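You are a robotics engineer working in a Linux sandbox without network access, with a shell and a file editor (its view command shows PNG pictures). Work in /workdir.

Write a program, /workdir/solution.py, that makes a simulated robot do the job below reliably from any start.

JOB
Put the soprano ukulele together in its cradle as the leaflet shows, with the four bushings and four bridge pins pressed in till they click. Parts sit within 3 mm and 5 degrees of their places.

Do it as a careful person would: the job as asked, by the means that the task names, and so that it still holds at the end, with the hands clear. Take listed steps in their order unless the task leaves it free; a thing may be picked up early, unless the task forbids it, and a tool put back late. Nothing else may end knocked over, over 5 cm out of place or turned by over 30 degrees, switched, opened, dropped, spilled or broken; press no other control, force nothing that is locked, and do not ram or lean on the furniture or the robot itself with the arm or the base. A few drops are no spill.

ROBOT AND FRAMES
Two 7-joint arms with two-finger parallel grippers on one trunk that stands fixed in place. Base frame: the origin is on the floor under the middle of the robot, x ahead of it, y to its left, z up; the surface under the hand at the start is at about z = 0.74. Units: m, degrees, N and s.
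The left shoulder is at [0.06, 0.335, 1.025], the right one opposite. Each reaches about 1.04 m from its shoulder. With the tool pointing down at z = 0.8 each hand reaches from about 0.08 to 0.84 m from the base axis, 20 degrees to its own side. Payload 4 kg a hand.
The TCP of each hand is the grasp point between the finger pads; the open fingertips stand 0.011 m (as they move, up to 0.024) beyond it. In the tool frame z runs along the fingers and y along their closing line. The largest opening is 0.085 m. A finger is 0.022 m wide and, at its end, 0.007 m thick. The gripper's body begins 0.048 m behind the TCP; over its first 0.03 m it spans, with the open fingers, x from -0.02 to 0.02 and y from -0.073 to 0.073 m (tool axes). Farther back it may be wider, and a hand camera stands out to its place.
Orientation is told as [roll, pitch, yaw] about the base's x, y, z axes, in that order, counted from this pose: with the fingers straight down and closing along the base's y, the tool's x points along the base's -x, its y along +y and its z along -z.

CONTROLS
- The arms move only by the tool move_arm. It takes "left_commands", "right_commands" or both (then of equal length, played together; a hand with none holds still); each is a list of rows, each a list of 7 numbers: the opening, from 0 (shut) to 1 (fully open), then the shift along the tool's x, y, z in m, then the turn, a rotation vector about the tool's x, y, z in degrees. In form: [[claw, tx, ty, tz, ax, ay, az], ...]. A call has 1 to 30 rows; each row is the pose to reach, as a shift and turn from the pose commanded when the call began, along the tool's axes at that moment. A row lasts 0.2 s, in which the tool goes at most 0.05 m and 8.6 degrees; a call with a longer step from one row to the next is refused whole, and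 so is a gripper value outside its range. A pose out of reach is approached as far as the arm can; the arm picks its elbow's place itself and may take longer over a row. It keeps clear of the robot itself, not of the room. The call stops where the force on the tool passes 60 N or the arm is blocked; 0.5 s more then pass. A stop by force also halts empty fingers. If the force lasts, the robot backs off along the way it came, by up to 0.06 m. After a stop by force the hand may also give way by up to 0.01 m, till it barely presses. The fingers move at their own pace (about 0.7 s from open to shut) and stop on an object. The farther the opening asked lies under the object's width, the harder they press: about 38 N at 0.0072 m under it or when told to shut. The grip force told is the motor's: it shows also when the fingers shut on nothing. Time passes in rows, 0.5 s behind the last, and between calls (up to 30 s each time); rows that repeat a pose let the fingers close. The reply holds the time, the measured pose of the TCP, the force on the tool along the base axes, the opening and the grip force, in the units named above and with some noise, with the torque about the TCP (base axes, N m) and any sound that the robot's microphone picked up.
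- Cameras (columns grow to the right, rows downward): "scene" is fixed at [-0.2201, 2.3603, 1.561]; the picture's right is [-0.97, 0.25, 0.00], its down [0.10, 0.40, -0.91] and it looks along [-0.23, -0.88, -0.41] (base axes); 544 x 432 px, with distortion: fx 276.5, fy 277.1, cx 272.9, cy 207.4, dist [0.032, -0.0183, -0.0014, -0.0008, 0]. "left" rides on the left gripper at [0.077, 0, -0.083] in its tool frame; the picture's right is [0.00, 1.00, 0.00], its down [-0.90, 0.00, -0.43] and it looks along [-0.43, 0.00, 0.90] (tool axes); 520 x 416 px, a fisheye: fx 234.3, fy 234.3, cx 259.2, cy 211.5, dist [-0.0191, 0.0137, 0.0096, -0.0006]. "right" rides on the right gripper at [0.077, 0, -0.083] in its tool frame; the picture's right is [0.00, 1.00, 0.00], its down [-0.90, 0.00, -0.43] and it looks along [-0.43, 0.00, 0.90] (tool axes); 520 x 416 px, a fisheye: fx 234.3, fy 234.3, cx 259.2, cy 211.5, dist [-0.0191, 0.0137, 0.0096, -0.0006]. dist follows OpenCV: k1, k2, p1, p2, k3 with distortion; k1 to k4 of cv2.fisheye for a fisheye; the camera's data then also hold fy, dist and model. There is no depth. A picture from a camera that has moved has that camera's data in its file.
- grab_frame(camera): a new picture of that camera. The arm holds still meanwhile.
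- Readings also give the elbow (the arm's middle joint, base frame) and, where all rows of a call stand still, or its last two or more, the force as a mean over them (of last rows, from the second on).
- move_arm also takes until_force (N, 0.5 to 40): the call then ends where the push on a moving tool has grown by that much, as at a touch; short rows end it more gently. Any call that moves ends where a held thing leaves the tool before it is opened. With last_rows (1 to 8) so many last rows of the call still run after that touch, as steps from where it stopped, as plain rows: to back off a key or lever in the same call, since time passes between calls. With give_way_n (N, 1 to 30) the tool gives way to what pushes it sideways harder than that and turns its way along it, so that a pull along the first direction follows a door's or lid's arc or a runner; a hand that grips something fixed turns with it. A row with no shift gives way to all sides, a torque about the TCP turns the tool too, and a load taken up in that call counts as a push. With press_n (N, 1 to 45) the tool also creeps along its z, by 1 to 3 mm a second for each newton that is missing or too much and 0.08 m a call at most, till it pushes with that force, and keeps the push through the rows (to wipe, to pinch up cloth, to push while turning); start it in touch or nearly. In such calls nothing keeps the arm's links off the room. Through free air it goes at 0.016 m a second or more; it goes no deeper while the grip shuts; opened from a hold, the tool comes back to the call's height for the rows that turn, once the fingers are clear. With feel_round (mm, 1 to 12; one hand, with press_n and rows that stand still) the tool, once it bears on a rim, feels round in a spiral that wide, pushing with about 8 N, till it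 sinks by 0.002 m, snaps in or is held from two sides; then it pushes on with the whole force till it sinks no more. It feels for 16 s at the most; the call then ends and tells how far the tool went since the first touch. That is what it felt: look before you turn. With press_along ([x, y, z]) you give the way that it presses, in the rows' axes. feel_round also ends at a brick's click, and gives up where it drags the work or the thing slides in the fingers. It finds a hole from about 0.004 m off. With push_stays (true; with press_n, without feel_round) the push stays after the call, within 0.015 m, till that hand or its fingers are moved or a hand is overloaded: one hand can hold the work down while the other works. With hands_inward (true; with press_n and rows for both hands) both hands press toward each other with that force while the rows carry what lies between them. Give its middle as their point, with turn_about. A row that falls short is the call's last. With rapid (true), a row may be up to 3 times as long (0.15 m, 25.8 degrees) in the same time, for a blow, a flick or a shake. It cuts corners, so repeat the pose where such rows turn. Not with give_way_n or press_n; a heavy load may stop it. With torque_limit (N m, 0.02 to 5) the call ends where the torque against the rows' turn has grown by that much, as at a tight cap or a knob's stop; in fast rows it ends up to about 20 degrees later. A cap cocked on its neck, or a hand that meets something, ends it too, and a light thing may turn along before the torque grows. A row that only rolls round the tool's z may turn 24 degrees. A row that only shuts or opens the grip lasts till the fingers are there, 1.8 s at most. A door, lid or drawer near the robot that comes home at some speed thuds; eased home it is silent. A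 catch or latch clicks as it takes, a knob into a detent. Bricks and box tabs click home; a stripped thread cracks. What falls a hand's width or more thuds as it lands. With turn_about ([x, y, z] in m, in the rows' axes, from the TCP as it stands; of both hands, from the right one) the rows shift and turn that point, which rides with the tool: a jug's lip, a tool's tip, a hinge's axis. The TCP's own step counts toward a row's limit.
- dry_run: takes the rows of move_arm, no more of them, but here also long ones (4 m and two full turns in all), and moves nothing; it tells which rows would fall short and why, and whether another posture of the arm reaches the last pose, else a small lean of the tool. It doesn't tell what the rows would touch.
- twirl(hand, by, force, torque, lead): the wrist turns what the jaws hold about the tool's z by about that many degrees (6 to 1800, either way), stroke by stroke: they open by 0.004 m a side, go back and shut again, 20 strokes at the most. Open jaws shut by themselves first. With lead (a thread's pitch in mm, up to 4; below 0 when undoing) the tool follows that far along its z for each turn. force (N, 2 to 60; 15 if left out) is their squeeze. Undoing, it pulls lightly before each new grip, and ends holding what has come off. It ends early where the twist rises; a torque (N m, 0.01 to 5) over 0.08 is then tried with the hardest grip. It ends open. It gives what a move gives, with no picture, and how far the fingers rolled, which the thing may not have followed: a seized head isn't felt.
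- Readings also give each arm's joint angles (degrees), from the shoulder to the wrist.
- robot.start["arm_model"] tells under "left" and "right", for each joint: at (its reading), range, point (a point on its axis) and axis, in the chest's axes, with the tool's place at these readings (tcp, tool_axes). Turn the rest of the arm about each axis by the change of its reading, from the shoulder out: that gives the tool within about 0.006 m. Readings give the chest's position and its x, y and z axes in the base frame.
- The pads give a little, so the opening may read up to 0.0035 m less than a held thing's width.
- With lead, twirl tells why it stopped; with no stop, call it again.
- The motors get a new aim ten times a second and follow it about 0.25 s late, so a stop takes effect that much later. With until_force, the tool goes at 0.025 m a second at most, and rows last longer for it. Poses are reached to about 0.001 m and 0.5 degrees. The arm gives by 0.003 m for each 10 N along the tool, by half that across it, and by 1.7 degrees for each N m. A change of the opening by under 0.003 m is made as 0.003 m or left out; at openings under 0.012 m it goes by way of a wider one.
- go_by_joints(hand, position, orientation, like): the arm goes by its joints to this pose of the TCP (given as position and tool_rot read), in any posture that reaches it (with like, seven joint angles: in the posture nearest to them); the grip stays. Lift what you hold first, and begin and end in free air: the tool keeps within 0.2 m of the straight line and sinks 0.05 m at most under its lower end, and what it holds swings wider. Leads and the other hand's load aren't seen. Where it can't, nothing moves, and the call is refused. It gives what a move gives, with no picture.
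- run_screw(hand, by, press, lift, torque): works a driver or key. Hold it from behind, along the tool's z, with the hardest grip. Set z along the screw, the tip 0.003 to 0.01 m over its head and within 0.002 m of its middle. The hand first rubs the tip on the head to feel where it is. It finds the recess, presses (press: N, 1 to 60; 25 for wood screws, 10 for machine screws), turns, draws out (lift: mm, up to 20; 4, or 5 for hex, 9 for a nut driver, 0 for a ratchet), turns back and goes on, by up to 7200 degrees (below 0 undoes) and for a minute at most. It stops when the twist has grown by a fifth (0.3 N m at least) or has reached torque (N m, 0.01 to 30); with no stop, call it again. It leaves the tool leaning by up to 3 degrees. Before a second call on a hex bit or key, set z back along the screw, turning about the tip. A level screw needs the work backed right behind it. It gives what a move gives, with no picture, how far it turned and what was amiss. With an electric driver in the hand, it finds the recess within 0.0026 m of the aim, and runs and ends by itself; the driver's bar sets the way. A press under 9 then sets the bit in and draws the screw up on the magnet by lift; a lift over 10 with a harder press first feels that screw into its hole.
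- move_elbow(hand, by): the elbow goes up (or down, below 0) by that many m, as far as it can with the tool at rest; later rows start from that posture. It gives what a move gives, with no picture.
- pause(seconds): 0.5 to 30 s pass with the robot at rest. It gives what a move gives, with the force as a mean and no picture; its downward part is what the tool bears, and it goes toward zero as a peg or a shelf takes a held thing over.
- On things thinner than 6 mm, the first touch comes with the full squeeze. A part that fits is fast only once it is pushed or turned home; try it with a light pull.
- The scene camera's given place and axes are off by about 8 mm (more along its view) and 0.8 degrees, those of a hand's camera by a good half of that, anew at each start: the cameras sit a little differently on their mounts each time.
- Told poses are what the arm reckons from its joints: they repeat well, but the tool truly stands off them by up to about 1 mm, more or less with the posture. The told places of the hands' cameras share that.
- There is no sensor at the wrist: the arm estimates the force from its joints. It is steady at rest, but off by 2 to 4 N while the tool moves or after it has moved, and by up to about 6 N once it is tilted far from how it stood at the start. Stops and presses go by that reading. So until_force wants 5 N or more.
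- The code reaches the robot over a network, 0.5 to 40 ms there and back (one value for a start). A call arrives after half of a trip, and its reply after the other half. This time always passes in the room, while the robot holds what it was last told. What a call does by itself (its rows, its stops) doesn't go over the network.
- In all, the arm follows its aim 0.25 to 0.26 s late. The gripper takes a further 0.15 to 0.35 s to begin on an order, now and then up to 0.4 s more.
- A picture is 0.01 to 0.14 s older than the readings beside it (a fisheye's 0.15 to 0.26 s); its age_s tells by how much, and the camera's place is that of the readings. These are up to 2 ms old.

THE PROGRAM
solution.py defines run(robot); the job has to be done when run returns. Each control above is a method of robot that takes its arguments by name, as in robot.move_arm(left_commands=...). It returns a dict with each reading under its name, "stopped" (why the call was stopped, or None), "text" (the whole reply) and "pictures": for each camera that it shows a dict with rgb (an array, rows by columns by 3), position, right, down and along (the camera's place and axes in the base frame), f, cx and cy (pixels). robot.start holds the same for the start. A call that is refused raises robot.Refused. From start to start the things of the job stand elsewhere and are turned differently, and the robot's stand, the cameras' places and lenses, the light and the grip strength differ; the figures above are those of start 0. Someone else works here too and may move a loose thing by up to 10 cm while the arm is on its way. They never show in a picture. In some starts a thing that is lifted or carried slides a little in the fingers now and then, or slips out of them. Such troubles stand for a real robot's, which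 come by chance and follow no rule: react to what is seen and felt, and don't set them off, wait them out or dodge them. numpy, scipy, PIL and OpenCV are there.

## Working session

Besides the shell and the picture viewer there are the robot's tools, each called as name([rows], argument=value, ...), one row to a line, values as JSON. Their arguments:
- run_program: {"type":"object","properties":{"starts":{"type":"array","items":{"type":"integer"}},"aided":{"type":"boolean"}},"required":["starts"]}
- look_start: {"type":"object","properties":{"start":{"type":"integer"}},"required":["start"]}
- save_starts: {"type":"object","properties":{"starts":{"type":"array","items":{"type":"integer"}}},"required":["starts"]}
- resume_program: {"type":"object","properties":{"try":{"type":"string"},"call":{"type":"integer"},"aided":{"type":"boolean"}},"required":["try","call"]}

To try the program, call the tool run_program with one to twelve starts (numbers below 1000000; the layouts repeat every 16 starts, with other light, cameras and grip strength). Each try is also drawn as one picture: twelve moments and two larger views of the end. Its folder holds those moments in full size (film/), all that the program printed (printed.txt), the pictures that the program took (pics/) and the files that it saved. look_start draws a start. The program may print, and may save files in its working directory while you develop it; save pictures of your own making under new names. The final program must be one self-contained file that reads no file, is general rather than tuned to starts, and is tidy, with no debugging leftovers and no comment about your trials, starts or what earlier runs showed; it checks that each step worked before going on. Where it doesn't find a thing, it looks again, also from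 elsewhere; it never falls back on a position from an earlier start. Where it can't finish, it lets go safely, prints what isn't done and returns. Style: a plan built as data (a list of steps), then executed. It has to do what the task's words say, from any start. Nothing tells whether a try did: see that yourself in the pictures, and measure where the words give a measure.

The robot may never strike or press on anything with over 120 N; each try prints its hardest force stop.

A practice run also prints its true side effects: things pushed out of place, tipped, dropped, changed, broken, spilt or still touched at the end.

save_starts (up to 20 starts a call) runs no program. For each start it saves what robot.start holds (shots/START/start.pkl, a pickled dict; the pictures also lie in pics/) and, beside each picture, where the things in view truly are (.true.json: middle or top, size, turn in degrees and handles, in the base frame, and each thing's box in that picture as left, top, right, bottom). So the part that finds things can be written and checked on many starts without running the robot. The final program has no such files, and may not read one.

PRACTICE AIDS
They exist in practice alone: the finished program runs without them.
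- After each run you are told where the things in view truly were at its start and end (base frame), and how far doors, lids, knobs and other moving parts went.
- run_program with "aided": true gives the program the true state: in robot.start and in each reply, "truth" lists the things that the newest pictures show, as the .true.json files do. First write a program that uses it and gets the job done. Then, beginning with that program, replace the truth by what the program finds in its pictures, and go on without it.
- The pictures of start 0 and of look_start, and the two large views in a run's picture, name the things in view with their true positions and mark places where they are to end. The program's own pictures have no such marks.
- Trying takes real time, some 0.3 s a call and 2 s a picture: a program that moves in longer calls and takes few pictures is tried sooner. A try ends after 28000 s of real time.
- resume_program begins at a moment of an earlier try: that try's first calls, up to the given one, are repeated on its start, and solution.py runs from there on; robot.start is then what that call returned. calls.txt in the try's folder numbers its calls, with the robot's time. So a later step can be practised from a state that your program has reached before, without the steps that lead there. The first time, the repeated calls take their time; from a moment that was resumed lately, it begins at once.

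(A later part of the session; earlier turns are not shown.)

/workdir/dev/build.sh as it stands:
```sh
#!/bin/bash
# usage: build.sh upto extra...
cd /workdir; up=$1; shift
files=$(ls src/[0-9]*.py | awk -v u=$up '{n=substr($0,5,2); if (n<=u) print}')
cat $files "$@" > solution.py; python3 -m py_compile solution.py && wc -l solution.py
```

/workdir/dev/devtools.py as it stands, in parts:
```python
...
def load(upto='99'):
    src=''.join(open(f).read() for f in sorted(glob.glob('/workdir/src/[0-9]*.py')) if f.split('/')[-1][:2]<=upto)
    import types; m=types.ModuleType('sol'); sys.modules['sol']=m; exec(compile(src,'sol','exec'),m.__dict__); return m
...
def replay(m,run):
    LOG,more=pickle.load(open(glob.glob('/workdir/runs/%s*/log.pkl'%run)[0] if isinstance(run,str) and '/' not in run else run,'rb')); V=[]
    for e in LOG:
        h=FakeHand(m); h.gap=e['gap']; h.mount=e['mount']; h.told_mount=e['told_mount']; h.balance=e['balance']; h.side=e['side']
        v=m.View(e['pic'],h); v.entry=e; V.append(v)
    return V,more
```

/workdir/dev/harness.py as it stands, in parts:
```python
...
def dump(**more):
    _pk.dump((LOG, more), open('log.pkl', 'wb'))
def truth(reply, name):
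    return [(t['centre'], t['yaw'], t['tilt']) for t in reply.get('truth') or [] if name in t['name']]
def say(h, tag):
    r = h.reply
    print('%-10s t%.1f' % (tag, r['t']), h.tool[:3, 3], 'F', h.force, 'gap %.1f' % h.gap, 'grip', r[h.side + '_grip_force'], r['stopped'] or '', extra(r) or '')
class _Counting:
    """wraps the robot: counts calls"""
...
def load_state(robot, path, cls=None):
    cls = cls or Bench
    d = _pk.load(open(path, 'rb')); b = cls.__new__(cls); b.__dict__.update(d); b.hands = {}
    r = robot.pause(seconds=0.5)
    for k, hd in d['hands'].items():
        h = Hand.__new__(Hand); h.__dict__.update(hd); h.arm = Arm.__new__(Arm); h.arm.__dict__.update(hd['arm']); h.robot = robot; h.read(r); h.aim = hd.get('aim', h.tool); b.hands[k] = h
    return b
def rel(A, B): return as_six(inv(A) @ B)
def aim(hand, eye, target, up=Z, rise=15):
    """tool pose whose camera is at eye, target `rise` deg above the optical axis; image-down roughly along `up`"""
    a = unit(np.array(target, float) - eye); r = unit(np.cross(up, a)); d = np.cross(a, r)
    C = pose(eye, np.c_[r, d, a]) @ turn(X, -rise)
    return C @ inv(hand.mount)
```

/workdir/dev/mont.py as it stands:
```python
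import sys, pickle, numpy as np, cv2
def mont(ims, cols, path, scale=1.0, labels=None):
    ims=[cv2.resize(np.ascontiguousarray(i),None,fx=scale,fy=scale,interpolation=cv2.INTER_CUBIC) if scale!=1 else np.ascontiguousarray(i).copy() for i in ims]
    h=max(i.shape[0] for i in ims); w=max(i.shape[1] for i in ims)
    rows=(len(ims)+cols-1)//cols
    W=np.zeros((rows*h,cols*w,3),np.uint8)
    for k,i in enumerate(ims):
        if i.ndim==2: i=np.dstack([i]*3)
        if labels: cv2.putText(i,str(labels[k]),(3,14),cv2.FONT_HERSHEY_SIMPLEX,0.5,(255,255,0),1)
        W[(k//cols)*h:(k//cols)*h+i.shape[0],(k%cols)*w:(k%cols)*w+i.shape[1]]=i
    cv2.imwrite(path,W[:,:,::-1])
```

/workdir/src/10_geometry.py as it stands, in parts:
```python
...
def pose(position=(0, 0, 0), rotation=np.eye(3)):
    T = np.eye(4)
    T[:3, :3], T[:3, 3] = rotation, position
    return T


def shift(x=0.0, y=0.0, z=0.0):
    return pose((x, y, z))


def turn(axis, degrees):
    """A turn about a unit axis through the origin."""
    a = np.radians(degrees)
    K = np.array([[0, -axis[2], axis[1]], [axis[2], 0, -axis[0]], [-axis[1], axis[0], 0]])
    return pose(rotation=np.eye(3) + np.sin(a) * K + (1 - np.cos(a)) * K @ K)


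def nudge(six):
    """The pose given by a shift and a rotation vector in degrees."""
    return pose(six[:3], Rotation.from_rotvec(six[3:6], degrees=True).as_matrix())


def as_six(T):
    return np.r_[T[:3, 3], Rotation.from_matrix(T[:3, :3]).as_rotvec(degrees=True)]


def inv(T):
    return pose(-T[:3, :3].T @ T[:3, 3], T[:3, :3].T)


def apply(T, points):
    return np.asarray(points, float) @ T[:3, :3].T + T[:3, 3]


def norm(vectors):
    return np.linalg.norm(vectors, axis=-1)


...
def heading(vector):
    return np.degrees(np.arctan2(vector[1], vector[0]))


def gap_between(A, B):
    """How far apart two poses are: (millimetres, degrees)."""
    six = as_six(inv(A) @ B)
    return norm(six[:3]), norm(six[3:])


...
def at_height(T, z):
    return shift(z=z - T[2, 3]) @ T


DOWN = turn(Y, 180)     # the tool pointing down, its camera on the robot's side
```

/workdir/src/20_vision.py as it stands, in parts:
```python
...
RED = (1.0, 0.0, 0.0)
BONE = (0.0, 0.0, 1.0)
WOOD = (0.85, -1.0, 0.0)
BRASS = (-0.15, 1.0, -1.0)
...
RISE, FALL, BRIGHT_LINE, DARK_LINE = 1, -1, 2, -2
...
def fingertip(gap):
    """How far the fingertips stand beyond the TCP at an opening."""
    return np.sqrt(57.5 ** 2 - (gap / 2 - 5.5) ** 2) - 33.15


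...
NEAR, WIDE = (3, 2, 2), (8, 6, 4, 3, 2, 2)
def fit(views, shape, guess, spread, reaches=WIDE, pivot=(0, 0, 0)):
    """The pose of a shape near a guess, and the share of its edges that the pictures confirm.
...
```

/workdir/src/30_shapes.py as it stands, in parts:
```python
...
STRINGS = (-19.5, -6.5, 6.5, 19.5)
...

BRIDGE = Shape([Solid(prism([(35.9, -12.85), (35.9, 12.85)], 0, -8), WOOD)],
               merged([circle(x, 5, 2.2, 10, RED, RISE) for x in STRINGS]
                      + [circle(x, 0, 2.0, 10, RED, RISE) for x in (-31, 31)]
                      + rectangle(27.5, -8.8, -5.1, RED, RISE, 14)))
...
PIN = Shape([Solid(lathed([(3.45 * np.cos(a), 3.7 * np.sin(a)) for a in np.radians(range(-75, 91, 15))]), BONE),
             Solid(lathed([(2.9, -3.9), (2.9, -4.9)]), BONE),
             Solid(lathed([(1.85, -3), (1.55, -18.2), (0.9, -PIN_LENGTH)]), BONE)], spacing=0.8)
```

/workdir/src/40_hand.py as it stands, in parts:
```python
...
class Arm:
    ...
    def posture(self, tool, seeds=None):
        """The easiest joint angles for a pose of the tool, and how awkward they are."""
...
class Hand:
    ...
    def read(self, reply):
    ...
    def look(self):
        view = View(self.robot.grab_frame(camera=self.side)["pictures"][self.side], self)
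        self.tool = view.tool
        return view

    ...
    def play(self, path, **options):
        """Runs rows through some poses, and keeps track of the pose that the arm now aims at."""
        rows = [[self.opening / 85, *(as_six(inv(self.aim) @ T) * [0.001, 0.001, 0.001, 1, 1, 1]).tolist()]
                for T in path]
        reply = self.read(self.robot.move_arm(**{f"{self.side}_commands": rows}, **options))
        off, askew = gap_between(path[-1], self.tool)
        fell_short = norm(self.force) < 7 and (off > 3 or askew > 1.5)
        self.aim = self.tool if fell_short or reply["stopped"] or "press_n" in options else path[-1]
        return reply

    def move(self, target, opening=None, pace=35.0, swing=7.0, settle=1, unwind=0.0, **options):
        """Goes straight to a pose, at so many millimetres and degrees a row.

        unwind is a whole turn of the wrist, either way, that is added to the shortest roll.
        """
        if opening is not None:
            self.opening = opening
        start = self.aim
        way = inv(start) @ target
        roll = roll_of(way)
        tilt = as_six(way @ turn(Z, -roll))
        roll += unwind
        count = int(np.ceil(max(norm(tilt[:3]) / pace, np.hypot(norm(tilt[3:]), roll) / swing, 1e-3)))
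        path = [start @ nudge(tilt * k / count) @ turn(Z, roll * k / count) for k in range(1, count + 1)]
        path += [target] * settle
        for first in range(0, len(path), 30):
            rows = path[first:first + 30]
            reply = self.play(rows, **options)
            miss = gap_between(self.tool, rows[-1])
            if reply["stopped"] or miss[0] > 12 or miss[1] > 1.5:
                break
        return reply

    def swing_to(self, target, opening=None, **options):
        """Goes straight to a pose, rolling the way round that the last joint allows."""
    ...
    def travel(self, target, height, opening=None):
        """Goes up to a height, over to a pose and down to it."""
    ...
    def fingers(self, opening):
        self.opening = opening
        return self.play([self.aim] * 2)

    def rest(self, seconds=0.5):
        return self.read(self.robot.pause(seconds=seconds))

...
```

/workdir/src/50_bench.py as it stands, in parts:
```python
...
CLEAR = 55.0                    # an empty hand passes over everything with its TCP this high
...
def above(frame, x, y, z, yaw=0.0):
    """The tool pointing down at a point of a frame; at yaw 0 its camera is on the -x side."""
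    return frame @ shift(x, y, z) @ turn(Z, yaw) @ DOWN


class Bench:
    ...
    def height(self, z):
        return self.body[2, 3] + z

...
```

View /workdir/v/a.png

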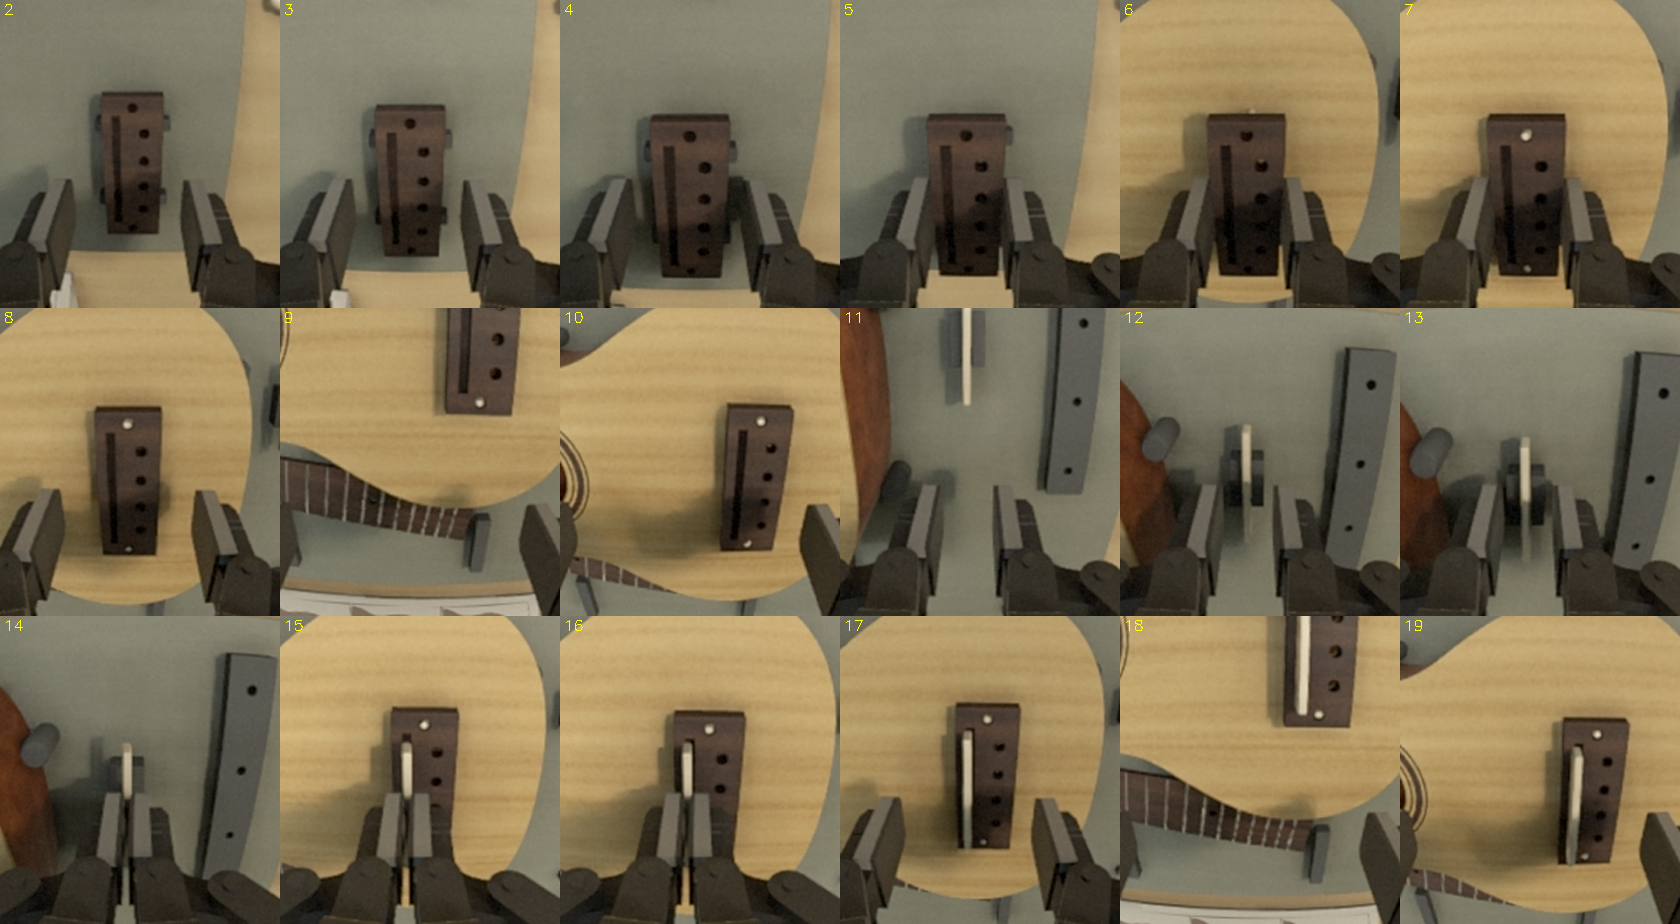

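```bash
cd /workdir && python3 - <<'EOF'
s=open('src/40_hand.py').read()
old=s[s.index("        off, askew = gap_between(path[-1]"):s.index("    def move(self")]
new='''        self.aim = path[-1]
        if reply["stopped"] or "press_n" in options:
            self.aim = self.tool
        elif norm(self.force) < 6:
            off = as_six(inv(self.aim) @ self.tool)
            self.aim = self.aim @ nudge(off * (1.0 if norm(off[:3]) > 0.9 or norm(off[3:]) > 1 else 0.4))
        return reply

'''
s=s.replace(old,new)
open('src/40_hand.py','w').write(s)
s=open('src/20_vision.py').read()
s=s.replace("BONE = (0.0, 0.0, 1.0)\n","GREEN = (0.0, 1.0, 0.0)\nBONE = (0.0, 0.0, 1.0)\n")
open('src/20_vision.py','w').write(s)
s=open('src/30_shapes.py').read()
s=s.replace("0, -8), WOOD)],","0, -8), GREEN, RISE)],")
open('src/30_shapes.py','w').write(s)
EOF
cat > dev/e12.py <<'EOF'
def run(robot):
    robot = _Counting(robot); robot.n = 361
    b = load_state(robot, '/workdir/runs/014_start14/saddle.pkl'); R, L = b.hands['right'], b.hands['left']
    try:
        bridge = b.bridge
        for n, (x, y) in enumerate([(627, 448), (696, 426)]):
            views = []
            for dx, dy in ((70, 0), (10, 30)):
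                L.travel(shift(x + dx, y + dy, 800) @ DOWN, b.height(CLEAR), 40); L.rest(); views.append(L.look())
            best = max((fit(views, PIN, shift(x, y, 743.5) @ turn(Z, a) @ shift(x=-8.7) @ turn(Y, -83), [2, 2, 2, 8, 0.5, 0], (6, 4, 3, 2, 2), pivot=(0, 0, -9)) for a in range(0, 360, 20)), key=lambda f: f.score)
            pin = best.pose; a = heading(-pin[:3, 2]); print('pin', pin[:3, 3], a, best.score)
            tip = fingertip(7)
            grip = above(pose(pin[:3, 3]) @ turn(Z, a), -7, 0, tip - 3.0)
            L.travel(shift(z=12) @ grip, b.height(20), 20); L.rest(); views.append(L.look())
            f = fit(views, PIN, pin, [1, 1, 1, 3, 0.5, 0], NEAR, pivot=(0, 0, -9)); pin = f.pose; a = heading(-pin[:3, 2]); print('pin', pin[:3, 3], a, f.score)
            grip = above(pose(pin[:3, 3]) @ turn(Z, a), -7, 0, tip - 3.0)
            L.move(grip, pace=3, until_force=8); say(L, 'at'); L.look(); L.fingers(0); say(L, 'shut'); held = inv(L.tool) @ pin
            L.move(shift(z=10) @ L.aim, pace=4); L.rest(); say(L, 'lift')
            f = fit([L.look()], PIN, L.tool @ held, [.3, .7, .7, 5, 2, 0], (4, 3, 2, 2)); print('held', rel(L.tool @ held, f.pose), f.score, truth(L.reply, 'pin'))
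            held = inv(L.tool) @ f.pose; print('held six', held[:3, 3], held[:3, 2])
            goal = bridge @ shift(STRINGS[3 - n], 5, 4.9)
            # tool z toward -y, pin vertical
            for spin in (0, 90, 180, 270):
                T = goal @ turn(Z, spin) @ inv(held)
                if T[1, 2] < -0.9: break
            goal = goal @ turn(Z, spin + 20); T = goal @ inv(held); print('insert', T[:3, 2], T[:3, 0], L.arm.posture(T))
            mid = above(b.body, 0, 200, 70, 110)
            L.move(at_height(L.aim, b.height(70))); L.swing_to(mid); say(L, 'mid'); print(L.joints)
            L.move(shift(0, 20, 45) @ T); L.move(shift(z=20) @ T, pace=10); L.rest(); say(L, 'hover'); print(L.joints)
            v = L.look()
            f = fit([v], PIN, L.tool @ held, [.3, .7, .7, 5, 2, 0], (4, 3, 2, 2)); print('held', rel(L.tool @ held, f.pose), f.score, truth(L.reply, 'pin'))
            g = fit([v], BRIDGE, bridge, [1, 1, .3, 0, 0, .1], NEAR); print('bridge', rel(bridge, g.pose), g.score)
            if n == 0:
                E = aim(R, apply(goal, (-40, -130, 110)), goal[:3, 3], up=-Z, rise=-5); print('R', rel(b.body, E), R.arm.posture(E))
                R.travel(E, b.height(120)); R.rest()
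            R.look()
            for z in (17, 14, 11, 8):
                L.move(shift(z=z) @ T, pace=1.5, until_force=6); say(L, 'z%d' % z); print('    ', rel(goal, L.tool @ held))
            L.look(); R.look(); L.fingers(16); R.look(); L.move(shift(0, 20, 40) @ L.aim); print(truth(L.reply, 'pin'))
            L.move(mid)
        for n in range(2):
            goal = bridge @ shift(STRINGS[3 - n], 5, 4.9 + 3.7); tip = 24.3
            L.travel(above(goal, 0, 0, tip + 14, 90), b.height(50), 0); L.rest(); say(L, 'over')
            for z in range(4, -14, -2):
                L.move(above(goal, 0, 0, tip + z, 90), pace=1, settle=2); say(L, 'z%d' % z); print('     tip', apply(inv(goal) @ L.tool, Z * tip))
                if L.force[2] > 30: break
            L.move(above(goal, 0, 0, tip + 20, 90)); R.look(); print(truth(L.reply, 'pin'))
    finally:
        dump(body=b.body)
EOF
dev/build.sh 50 dev/harness.py dev/e12.py
```

```text
849 solution.py
```

resume_program(try="014_start14", call=361, aided=true)

```text
start 14: the program crashed; ended at 444 s after 30 calls; force stops 0; side effects: kit pin is still touched; picture: runs/015_start14/film.png
truly, at the start (base frame, m): ukulele neck middle [0.778, -0.125, 0.779], turned -90.0 degrees; fretboard middle [0.785, 0.171, 0.765], turned -90.0 degrees; bone nut middle [0.775, -0.315, 0.766], turned -90.0 degrees; bridge middle [0.77, 0.35, 0.765], turned -90.0 degrees; bone saddle middle [0.61, 0.31, 0.766], turned -90.0 degrees; bridge pin middle [0.541, 0.429, 0.743], turned -96.0 degrees; bridge pin middle [0.526, 0.309, 0.743], turned 159.0 degrees; tuner bushing middle [0.58, -0.28, 0.764], turned -90.0 degrees; tuner bushing middle [0.61, -0.325, 0.764], turned -90.0 degrees; tuner bushing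 middle [0.64, -0.28, 0.764], turned -90.0 degrees; tuner bushing middle [0.67, -0.325, 0.764], turned -90.0 degrees; soprano ukulele body middle [0.633, 0.155, 0.784], turned -90.0 degrees; ukulele workboard middle [0.685, 0.02, 0.767], turned -90.0 degrees
truly, at the end (base frame, m): ukulele neck middle [0.633, -0.089, 0.794], turned -90.0 degrees; fretboard middle [0.741, 0.128, 0.755], turned -100.0 degrees; bone nut middle [0.634, -0.136, 0.81], turned -90.0 degrees; bridge middle [0.634, 0.219, 0.812], turned -90.0 degrees; bone saddle middle [0.634, 0.211, 0.821], turned -89.0 degrees; bridge pin middle [0.654, 0.225, 0.833], turned 112.0 degrees; soprano ukulele body middle [0.633, 0.156, 0.784], turned -90.0 degrees; ukulele workboard middle [0.685, 0.02, 0.767], turned -90.0 degrees; ukulele leaflet middle [0.958, 0.097, 0.873], turned -91.0 degrees
pin [626.02 440.65 745.37] 75.87039345374639 0.9102979446428169
pin [626.03 440.61 745.19] 75.91384516421317 0.8111949122234539
at         t427.0 [623.76 434.14 766.21] F [0.1 0.5 4.1] gap 20.0 grip 0.0  
shut       t428.5 [624.06 434.34 766.11] F [0.1 0.7 3.2] gap 7.3 grip 32.4  
lift       t430.9 [624.36 434.34 776.11] F [-0.5  1.2  1.3] gap 7.3 grip 31.9  
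held [ 0.17  1.2  -0.57 -0.13 -3.16  0.  ] 0.6488605177486712 [([0.541, 0.429, 0.743], -96.0, 83), ([0.526, 0.309, 0.743], 159.0, 90), ([0.627, 0.449, 0.755], 102.0, 84), ([0.696, 0.426, 0.743], 153.0, 84)]
held six [-7.19  0.82 20.82] [ 1.    0.   -0.06]
insert [ 0.34 -0.94 -0.06] [ 0.02 -0.06  1.  ] (array([-51.82,  91.65, -56.16,  82.02, -33.03,  48.38, 133.52]), np.float64(1.0964187831886765))
mid        t434.1 [633.06 311.74 878.71] F [-0.2  2.1  2.4] gap 7.3 grip 32.2  
[ -4.7  44.4 -12.2  72.9   9.5  63.3  62. ]
hover      t439.9 [648.06 243.74 850.01] F [-0.9  0.   3.5] gap 7.3 grip 32.7  
[-54.   92.9 -62.5  83.3 -24.7  45.4 126. ]
held [-0.08 -0.7   0.51 -2.8   0.06  0.  ] 0.4234083227890521 [([0.541, 0.429, 0.743], -96.0, 83), ([0.526, 0.309, 0.743], 159.0, 90), ([0.654, 0.225, 0.833], 112.0, 2), ([0.696, 0.426, 0.743], 153.0, 84)]
bridge [-1.14  0.85 -0.1   0.    0.    0.  ] 0.29513185374238515
R [ 85.49 116.11  37.72   2.38 -98.66   3.04] (array([ 20.62,  91.4 , -47.7 ,   5.  , -13.53,  89.97, 117.86]), np.float64(50377.960838617124))
Traceback (most recent call last):
  File "solution.py", line 835, in run
    R.travel(E, b.height(120)); R.rest()
    ~~~~~~~~^^^^^^^^^^^^^^^^^^
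  File "solution.py", line 638, in travel
    raise Trouble(f"the {self.side} hand did not get where it was sent")
<run_path>.Trouble: the right hand did not get where it was sent
```

```bash
cd /workdir && head -c 3500 runs/015_start14/printed.txt; cat > dev/t.py <<'EOF'
import sys,time; sys.path.insert(0,'dev')
from devtools import *
m=load('50'); V,more=replay(m,'015')
mont([(255*(v.rgb[150:330,170:350]/255)**0.7).astype(np.uint8) for v in V[2:]],6,'v/a.png',1.5,labels=range(2,99))
EOF
python3 dev/t.py
```

```text
pin [626.02 440.65 745.37] 75.87039345374639 0.9102979446428169
pin [626.03 440.61 745.19] 75.91384516421317 0.8111949122234539
at         t427.0 [623.76 434.14 766.21] F [0.1 0.5 4.1] gap 20.0 grip 0.0  
shut       t428.5 [624.06 434.34 766.11] F [0.1 0.7 3.2] gap 7.3 grip 32.4  
lift       t430.9 [624.36 434.34 776.11] F [-0.5  1.2  1.3] gap 7.3 grip 31.9  
held [ 0.17  1.2  -0.57 -0.13 -3.16  0.  ] 0.6488605177486712 [([0.541, 0.429, 0.743], -96.0, 83), ([0.526, 0.309, 0.743], 159.0, 90), ([0.627, 0.449, 0.755], 102.0, 84), ([0.696, 0.426, 0.743], 153.0, 84)]
held six [-7.19  0.82 20.82] [ 1.    0.   -0.06]
insert [ 0.34 -0.94 -0.06] [ 0.02 -0.06  1.  ] (array([-51.82,  91.65, -56.16,  82.02, -33.03,  48.38, 133.52]), np.float64(1.0964187831886765))
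mid        t434.1 [633.06 311.74 878.71] F [-0.2  2.1  2.4] gap 7.3 grip 32.2  
[ -4.7  44.4 -12.2  72.9   9.5  63.3  62. ]
hover      t439.9 [648.06 243.74 850.01] F [-0.9  0.   3.5] gap 7.3 grip 32.7  
[-54.   92.9 -62.5  83.3 -24.7  45.4 126. ]
held [-0.08 -0.7   0.51 -2.8   0.06  0.  ] 0.4234083227890521 [([0.541, 0.429, 0.743], -96.0, 83), ([0.526, 0.309, 0.743], 159.0, 90), ([0.654, 0.225, 0.833], 112.0, 2), ([0.696, 0.426, 0.743], 153.0, 84)]
bridge [-1.14  0.85 -0.1   0.    0.    0.  ] 0.29513185374238515
R [ 85.49 116.11  37.72   2.38 -98.66   3.04] (array([ 20.62,  91.4 , -47.7 ,   5.  , -13.53,  89.97, 117.86]), np.float64(50377.960838617124))
Traceback (most recent call last):
  File "solution.py", line 835, in run
    R.travel(E, b.height(120)); R.rest()
    ~~~~~~~~^^^^^^^^^^^^^^^^^^
  File "solution.py", line 638, in travel
    raise Trouble(f"the {self.side} hand did not get where it was sent")
<run_path>.Trouble: the right hand did not get where it was sent
```

View /workdir/v/a.png

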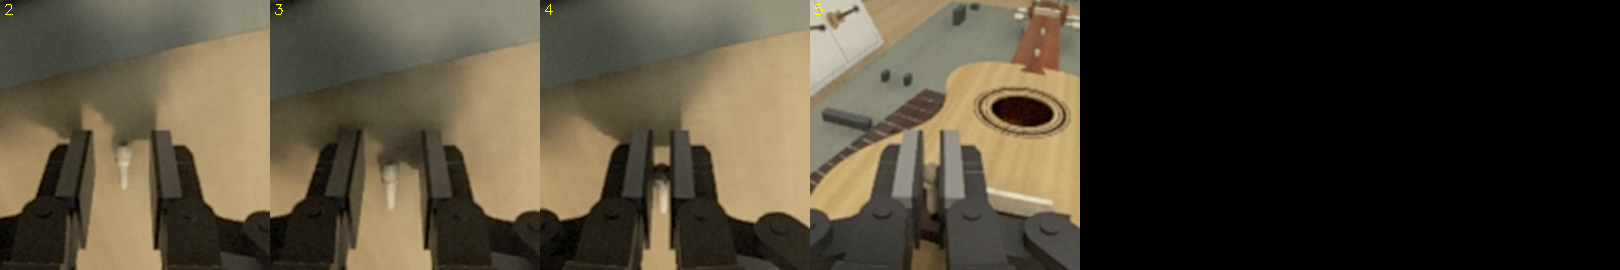

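```bash
cd /workdir; ls; ls src dev runs; wc -l src/* dev/*; cat src/10_geometry.py src/20_vision.py
```

```text
__pycache__
dev
pics
runs
shots
solution.py
src
start0
v
dev:
base0.py
base1.py
build.sh
cal3.pkl
cal3b.pkl
d3.py
devtools.py
e1.py
e10.py
e11.py
e12.py
e2.py
e3.py
e4.py
e5.py
e6.py
e7.py
e8.py
e9.py
edge.py
geo3.pkl
harness.py
kin.py
m_all.py
m_body.py
mont.py
sift_cal.py
t.py
t2.py
vis.py

runs:
002_start3
003_start3
004_start3
005_start3
006_start1
006_start8
007_start14
008_start14
009_start14
010_start14
011_start14
012_start14
013_start14
014_start14
015_start14

src:
10_geometry.py
20_vision.py
30_shapes.py
35_search.py
40_hand.py
50_bench.py
    80 src/10_geometry.py
   232 src/20_vision.py
   112 src/30_shapes.py
    68 src/35_search.py
   180 src/40_hand.py
    76 src/50_bench.py
    42 dev/base0.py
    55 dev/base1.py
     5 dev/build.sh
     0 dev/cal3.pkl
     0 dev/cal3b.pkl
     4 dev/d3.py
    76 dev/devtools.py
    11 dev/e1.py
    24 dev/e10.py
    46 dev/e11.py
    49 dev/e12.py
    31 dev/e2.py
    71 dev/e3.py
    42 dev/e4.py
     7 dev/e5.py
    30 dev/e6.py
    15 dev/e7.py
    48 dev/e8.py
    61 dev/e9.py
    90 dev/edge.py
   120 dev/geo3.pkl
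    52 dev/harness.py
    25 dev/kin.py
    89 dev/m_all.py
    21 dev/m_body.py
    11 dev/mont.py
    45 dev/sift_cal.py
     4 dev/t.py
    30 dev/t2.py
    47 dev/vis.py
  1899 total
from collections import namedtuple
from dataclasses import dataclass, field

import cv2
import numpy as np
from scipy import ndimage, optimize
from scipy.spatial.transform import Rotation


# ---------------------------------------------------------------- geometry

X, Y, Z = np.eye(3)


def pose(position=(0, 0, 0), rotation=np.eye(3)):
    T = np.eye(4)
    T[:3, :3], T[:3, 3] = rotation, position
    return T


def shift(x=0.0, y=0.0, z=0.0):
    return pose((x, y, z))


def turn(axis, degrees):
    """A turn about a unit axis through the origin."""
    a = np.radians(degrees)
    K = np.array([[0, -axis[2], axis[1]], [axis[2], 0, -axis[0]], [-axis[1], axis[0], 0]])
    return pose(rotation=np.eye(3) + np.sin(a) * K + (1 - np.cos(a)) * K @ K)


def nudge(six):
    """The pose given by a shift and a rotation vector in degrees."""
    return pose(six[:3], Rotation.from_rotvec(six[3:6], degrees=True).as_matrix())


def as_six(T):
    return np.r_[T[:3, 3], Rotation.from_matrix(T[:3, :3]).as_rotvec(degrees=True)]


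def inv(T):
    return pose(-T[:3, :3].T @ T[:3, 3], T[:3, :3].T)


def apply(T, points):
    return np.asarray(points, float) @ T[:3, :3].T + T[:3, 3]


def norm(vectors):
    return np.linalg.norm(vectors, axis=-1)


def unit(vectors):
    return vectors / (norm(vectors)[..., None] + 1e-12)


def angle_between(a, b):
    return np.degrees(np.arccos(np.clip(unit(a) @ unit(b), -1, 1)))


def heading(vector):
    return np.degrees(np.arctan2(vector[1], vector[0]))


def gap_between(A, B):
    """How far apart two poses are: (millimetres, degrees)."""
    six = as_six(inv(A) @ B)
    return norm(six[:3]), norm(six[3:])


def roll_of(T):
    """The share of a turn that is about its own z, from -180 to 180 degrees."""
    return np.degrees(np.arctan2(T[1, 0] - T[0, 1], T[0, 0] + T[1, 1]))


def at_height(T, z):
    return shift(z=z - T[2, 3]) @ T


DOWN = turn(Y, 180)     # the tool pointing down, its camera on the robot's side


# ---------------------------------------------------------------- pictures and edge fitting

# Mixes of red, green and blue in which one material stands out from its surroundings.
GREY = (0.33, 0.34, 0.33)
RED = (1.0, 0.0, 0.0)
GREEN = (0.0, 1.0, 0.0)
BONE = (0.0, 0.0, 1.0)
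WOOD = (0.85, -1.0, 0.0)
BRASS = (-0.15, 1.0, -1.0)

# Kinds of edge: the mix rises or falls outward, or is a thin bright or dark line.
RISE, FALL, BRIGHT_LINE, DARK_LINE = 1, -1, 2, -2

Edges = namedtuple("Edges", "points along outward mix kind")
Solid = namedtuple("Solid", "corners mix kind", defaults=(None, FALL))


def fingertip(gap):
    """How far the fingertips stand beyond the TCP at an opening."""
    return np.sqrt(57.5 ** 2 - (gap / 2 - 5.5) ** 2) - 33.15


class View:
    """A picture from a hand's fisheye camera, with the place it was taken from."""

    def __init__(self, picture, hand):
        self.hand, self.gap = hand, hand.gap
        self.rgb = np.asarray(picture["rgb"], np.float32)
        axes = np.array([picture["right"], picture["down"], picture["along"]], float).T
        self.told = pose(np.array(picture["position"]) * 1000, Rotation.from_matrix(axes).as_matrix())
        self.focal = np.array([picture["f"], picture.get("fy", picture["f"])])
        self.centre = np.array([picture["cx"], picture["cy"]])
        self.bend = np.r_[np.array(picture["dist"])[3::-1], 1]
        self.mixes = {}

    @property
    def tool(self):
        return self.told @ inv(self.hand.told_mount)

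    @property
    def camera(self):
        return self.tool @ self.hand.mount

    def lens(self, points):
        """Pixels of points given in the camera's frame."""
        radius = norm(points[..., :2]) + 1e-9
        angle = np.arctan2(radius, points[..., 2])
        bent = angle * np.polyval(self.bend, angle ** 2)
        return points[..., :2] * (bent / radius)[..., None] * self.focal + self.centre

    def pixels(self, points):
        return self.lens(apply(inv(self.camera), points))

    def rays(self, px):
        """The directions, in the room, in which some pixels look."""
        flat = (np.asarray(px, float) - self.centre) / self.focal
        angle = bent = norm(flat)[..., None]
        for _ in range(6):
            angle = bent / np.polyval(self.bend, angle ** 2)
        return np.concatenate([unit(flat) * np.sin(angle), np.cos(angle)], -1) @ self.camera[:3, :3].T

    def sees(self, points, rim=6):
        """Which points, in the camera's frame, lie in the picture and not behind the hand."""
        px = self.lens(points)
        height, width = self.rgb.shape[:2]
        seen = (points[..., 2] > 0) & (norm(px - self.centre) < width / 2 - rim)
        seen &= (px[..., 1] > rim) & (px[..., 1] < height - rim)
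        eye = self.hand.mount[:3, 3]
        rays = points @ self.hand.mount[:3, :3].T + 1e-9
        tip, half = fingertip(self.gap), self.gap / 2
        blocks = [((-22, -78, -200), (22, 78, -54))]
        for near, inner, outer, back in ((10, half + 0.3, half + 9, 0), (9, half + 8, half + 15, 5),
                                         (14, half, 78, 44), (20, min(half, 28), 78, 56)):
            blocks += [((-12, inner, -200), (near, outer, tip - back)),
                       ((-12, -outer, -200), (near, -inner, tip - back))]
        for low, high in blocks:
            a, b = (np.array(low) - eye) / rays, (np.array(high) - eye) / rays
            enter, leave = np.minimum(a, b).max(-1), np.maximum(a, b).min(-1)
            seen &= (enter > leave) | (enter > 1)
        return seen

    def sample(self, mix, px):
        if mix not in self.mixes:
            mixed = (self.rgb * self.hand.balance) @ np.array(mix)
            self.mixes[mix] = cv2.GaussianBlur(mixed, (0, 0), 0.6)
        return ndimage.map_coordinates(self.mixes[mix], [px[..., 1], px[..., 0]], order=1, mode="nearest")

    def colours(self, points):
        """The colours at a grid of points of the room, and which of them are in sight."""
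        local = apply(inv(self.camera), points)
        px = self.lens(local).astype(np.float32)
        colours = cv2.remap(self.rgb, px[..., 0], px[..., 1], cv2.INTER_LINEAR)
        return colours * self.hand.balance, self.sees(local)


@dataclass
class Shape:
    """What a thing looks like: convex solids give its outline, marks lie on its upper side."""
    solids: list = field(default_factory=list)
    marks: list = field(default_factory=list)
    spacing: float = 2.0

    def edges(self, eye):
        """The edges that show from a point given in the shape's frame."""
        return (self.marks if eye[2] > 0 else []) + self.outline(eye)

    def outline(self, eye):
        if not self.solids:
            return []
        ahead = unit(unit(np.vstack([s.corners for s in self.solids]) - eye).mean(0))
        across = np.linalg.svd(ahead[None])[2][1:]

        def flat(points):
            return (points - eye) @ across.T / np.maximum((points - eye) @ ahead, 1)[:, None]

        rings = [s.corners[cv2.convexHull(np.float32(flat(s.corners) * 1000), returnPoints=False)[:, 0]]
                 for s in self.solids]
        found = []
        for solid, ring in zip(self.solids, rings):
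            if solid.mix is None:
                continue
            sides = np.roll(ring, -1, 0) - ring
            ends = np.cumsum(norm(sides))
            spots = np.arange(self.spacing / 2, ends[-1], self.spacing)
            side = np.searchsorted(ends, spots)
            along = unit(sides[side])
            points = ring[side] + sides[side] - along * (ends[side] - spots)[:, None]
            outward = unit(np.cross(along, points - eye))
            outward *= np.sign(((points - solid.corners.mean(0)) * outward).sum(1))[:, None]
            free = angle_sine(along, points - eye) > 0.35
            beside = flat(points + 0.6 * outward)
            for other in rings:
                if other is not ring:
                    free &= ~inside_convex(flat(other), beside)
            found.append(Edges(points[free], along[free], outward[free], solid.mix, solid.kind))
        return found


def angle_sine(a, b):
    return norm(np.cross(unit(a), unit(b)))


def inside_convex(ring, points):
    sides, to = np.roll(ring, -1, 0) - ring, points[:, None] - ring
    turns = sides[:, 0] * to[..., 1] - sides[:, 1] * to[..., 0]
    return (turns > 0).all(1) | (turns < 0).all(1)


def match_edges(view, shape, place, reach):
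    """Pairs the visible edge points of a shape with the picture's edges within reach (pixels).

    place is the shape's pose in the camera's frame. Returns the points, the pixels found for
    them, the directions searched and weights, which are zero where there is no edge.
    """
    found = [(np.zeros((0, 3)), np.zeros((0, 2)), np.zeros((0, 2)), np.zeros(0))]
    steps = np.arange(-reach - 2, reach + 2.01, 0.5)
    for edges in shape.edges(inv(place)[:3, 3]):
        seen = view.sees(apply(place, edges.points + 0.8 * edges.outward))
        if not seen.any():
            continue
        points = edges.points[seen]
        px, further, outside = (view.lens(apply(place, points + 0.1 * d))
                                for d in (0, edges.along[seen], edges.outward[seen]))
        tangent = unit(further - px)
        normal = tangent[:, ::-1] * (-1, 1)
        normal *= np.sign((normal * (outside - px)).sum(1))[:, None]
        line = px[:, None] + steps[:, None] * normal[:, None]
        profile = np.mean([view.sample(edges.mix, line + k * tangent[:, None]) for k in (-1, 0, 1)], 0)
        if abs(edges.kind) == 1:
            answer = (profile[:, 5:-1] - profile[:, 1:-5]) * edges.kind / 2
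        else:
            answer = (2 * profile[:, 3:-3] - profile[:, 6:] - profile[:, :-6]) * edges.kind / 4
        before, middle, after = answer[:, :-2], answer[:, 1:-1], answer[:, 2:]
        merit = np.where((middle >= before) & (middle > after), middle, 0)
        merit = merit * np.exp(-0.5 * (steps[4:-4] / (0.8 * reach)) ** 2)
        best = np.arange(len(points)), merit.argmax(1)
        a, b, c = before[best], middle[best], after[best]
        offset = steps[4:-4][best[1]] + 0.25 * np.clip((a - c) / np.minimum(a - 2 * b + c, -1e-6), -2, 2)
        weight = np.where(merit[best] > 1.2, np.minimum(b / 6, 1), 0)
        found.append((points, px + offset[:, None] * normal, normal, weight))
    return [np.concatenate(column) for column in zip(*found)]


def refine(sights, spread, reaches):
    """Finds the parameters, near zero, that lay shapes onto the edges in their pictures.

    sights are (view, shape, place), place giving the shape's pose in the camera's frame for some
    parameters; spread says how far each parameter is expected from zero. Returns the parameters
    and, for each sight, how many edge points were in view and how many of them fit.
    """
    spread = np.maximum(np.array(spread, float), 1e-4)
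    x, loose = np.zeros(len(spread)), np.flatnonzero(spread > 1e-3)

    def misfits(x):
        return [((view.lens(apply(place(x), points)) - px) * normal).sum(1)
                for (view, _, place), (points, px, normal, _) in zip(sights, matches)]

    for reach in reaches:
        matches = [match_edges(view, shape, place(x), reach) for view, shape, place in sights]
        strength = np.concatenate([m[3] for m in matches])
        misfit = np.concatenate(misfits(x))
        slopes = np.zeros((len(misfit), len(x)))
        for k in loose:
            slopes[:, k] = (np.concatenate(misfits(x + 0.01 * np.eye(len(x))[k])) - misfit) / 0.01
        step = np.zeros(len(x))
        for width in (0.8, 0.5, 0.3, 0.25, 0.25):
            weight = 3 * strength / (1 + ((misfit + slopes @ step) / (width * reach)) ** 2) ** 2
            step = -np.linalg.solve(slopes.T @ (weight[:, None] * slopes) + np.diag(spread ** -2),
                                    slopes.T @ (weight * misfit) + x / spread ** 2)
        x = x + step
    return x, [(len(r), float((m[3] * (abs(r) < 0.8)).sum())) for r, m in zip(misfits(x), matches)]


Fit = namedtuple("Fit", "pose score")
NEAR, WIDE = (3, 2, 2), (8, 6, 4, 3, 2, 2)


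def fit(views, shape, guess, spread, reaches=WIDE, pivot=(0, 0, 0)):
    """The pose of a shape near a guess, and the share of its edges that the pictures confirm.

    spread holds the doubt in the guess: shifts along the shape's axes, then turns about them
    through the pivot.
    """
    def placed(x):
        return guess @ pose(pivot) @ nudge(x) @ inv(pose(pivot))

    sights = [(view, shape, lambda x, room=inv(view.camera): room @ placed(x)) for view in views]
    x, counts = refine(sights, spread, reaches)
    seen, fitting = np.sum(counts, 0)
    return Fit(placed(x), fitting / max(seen, 16))
```

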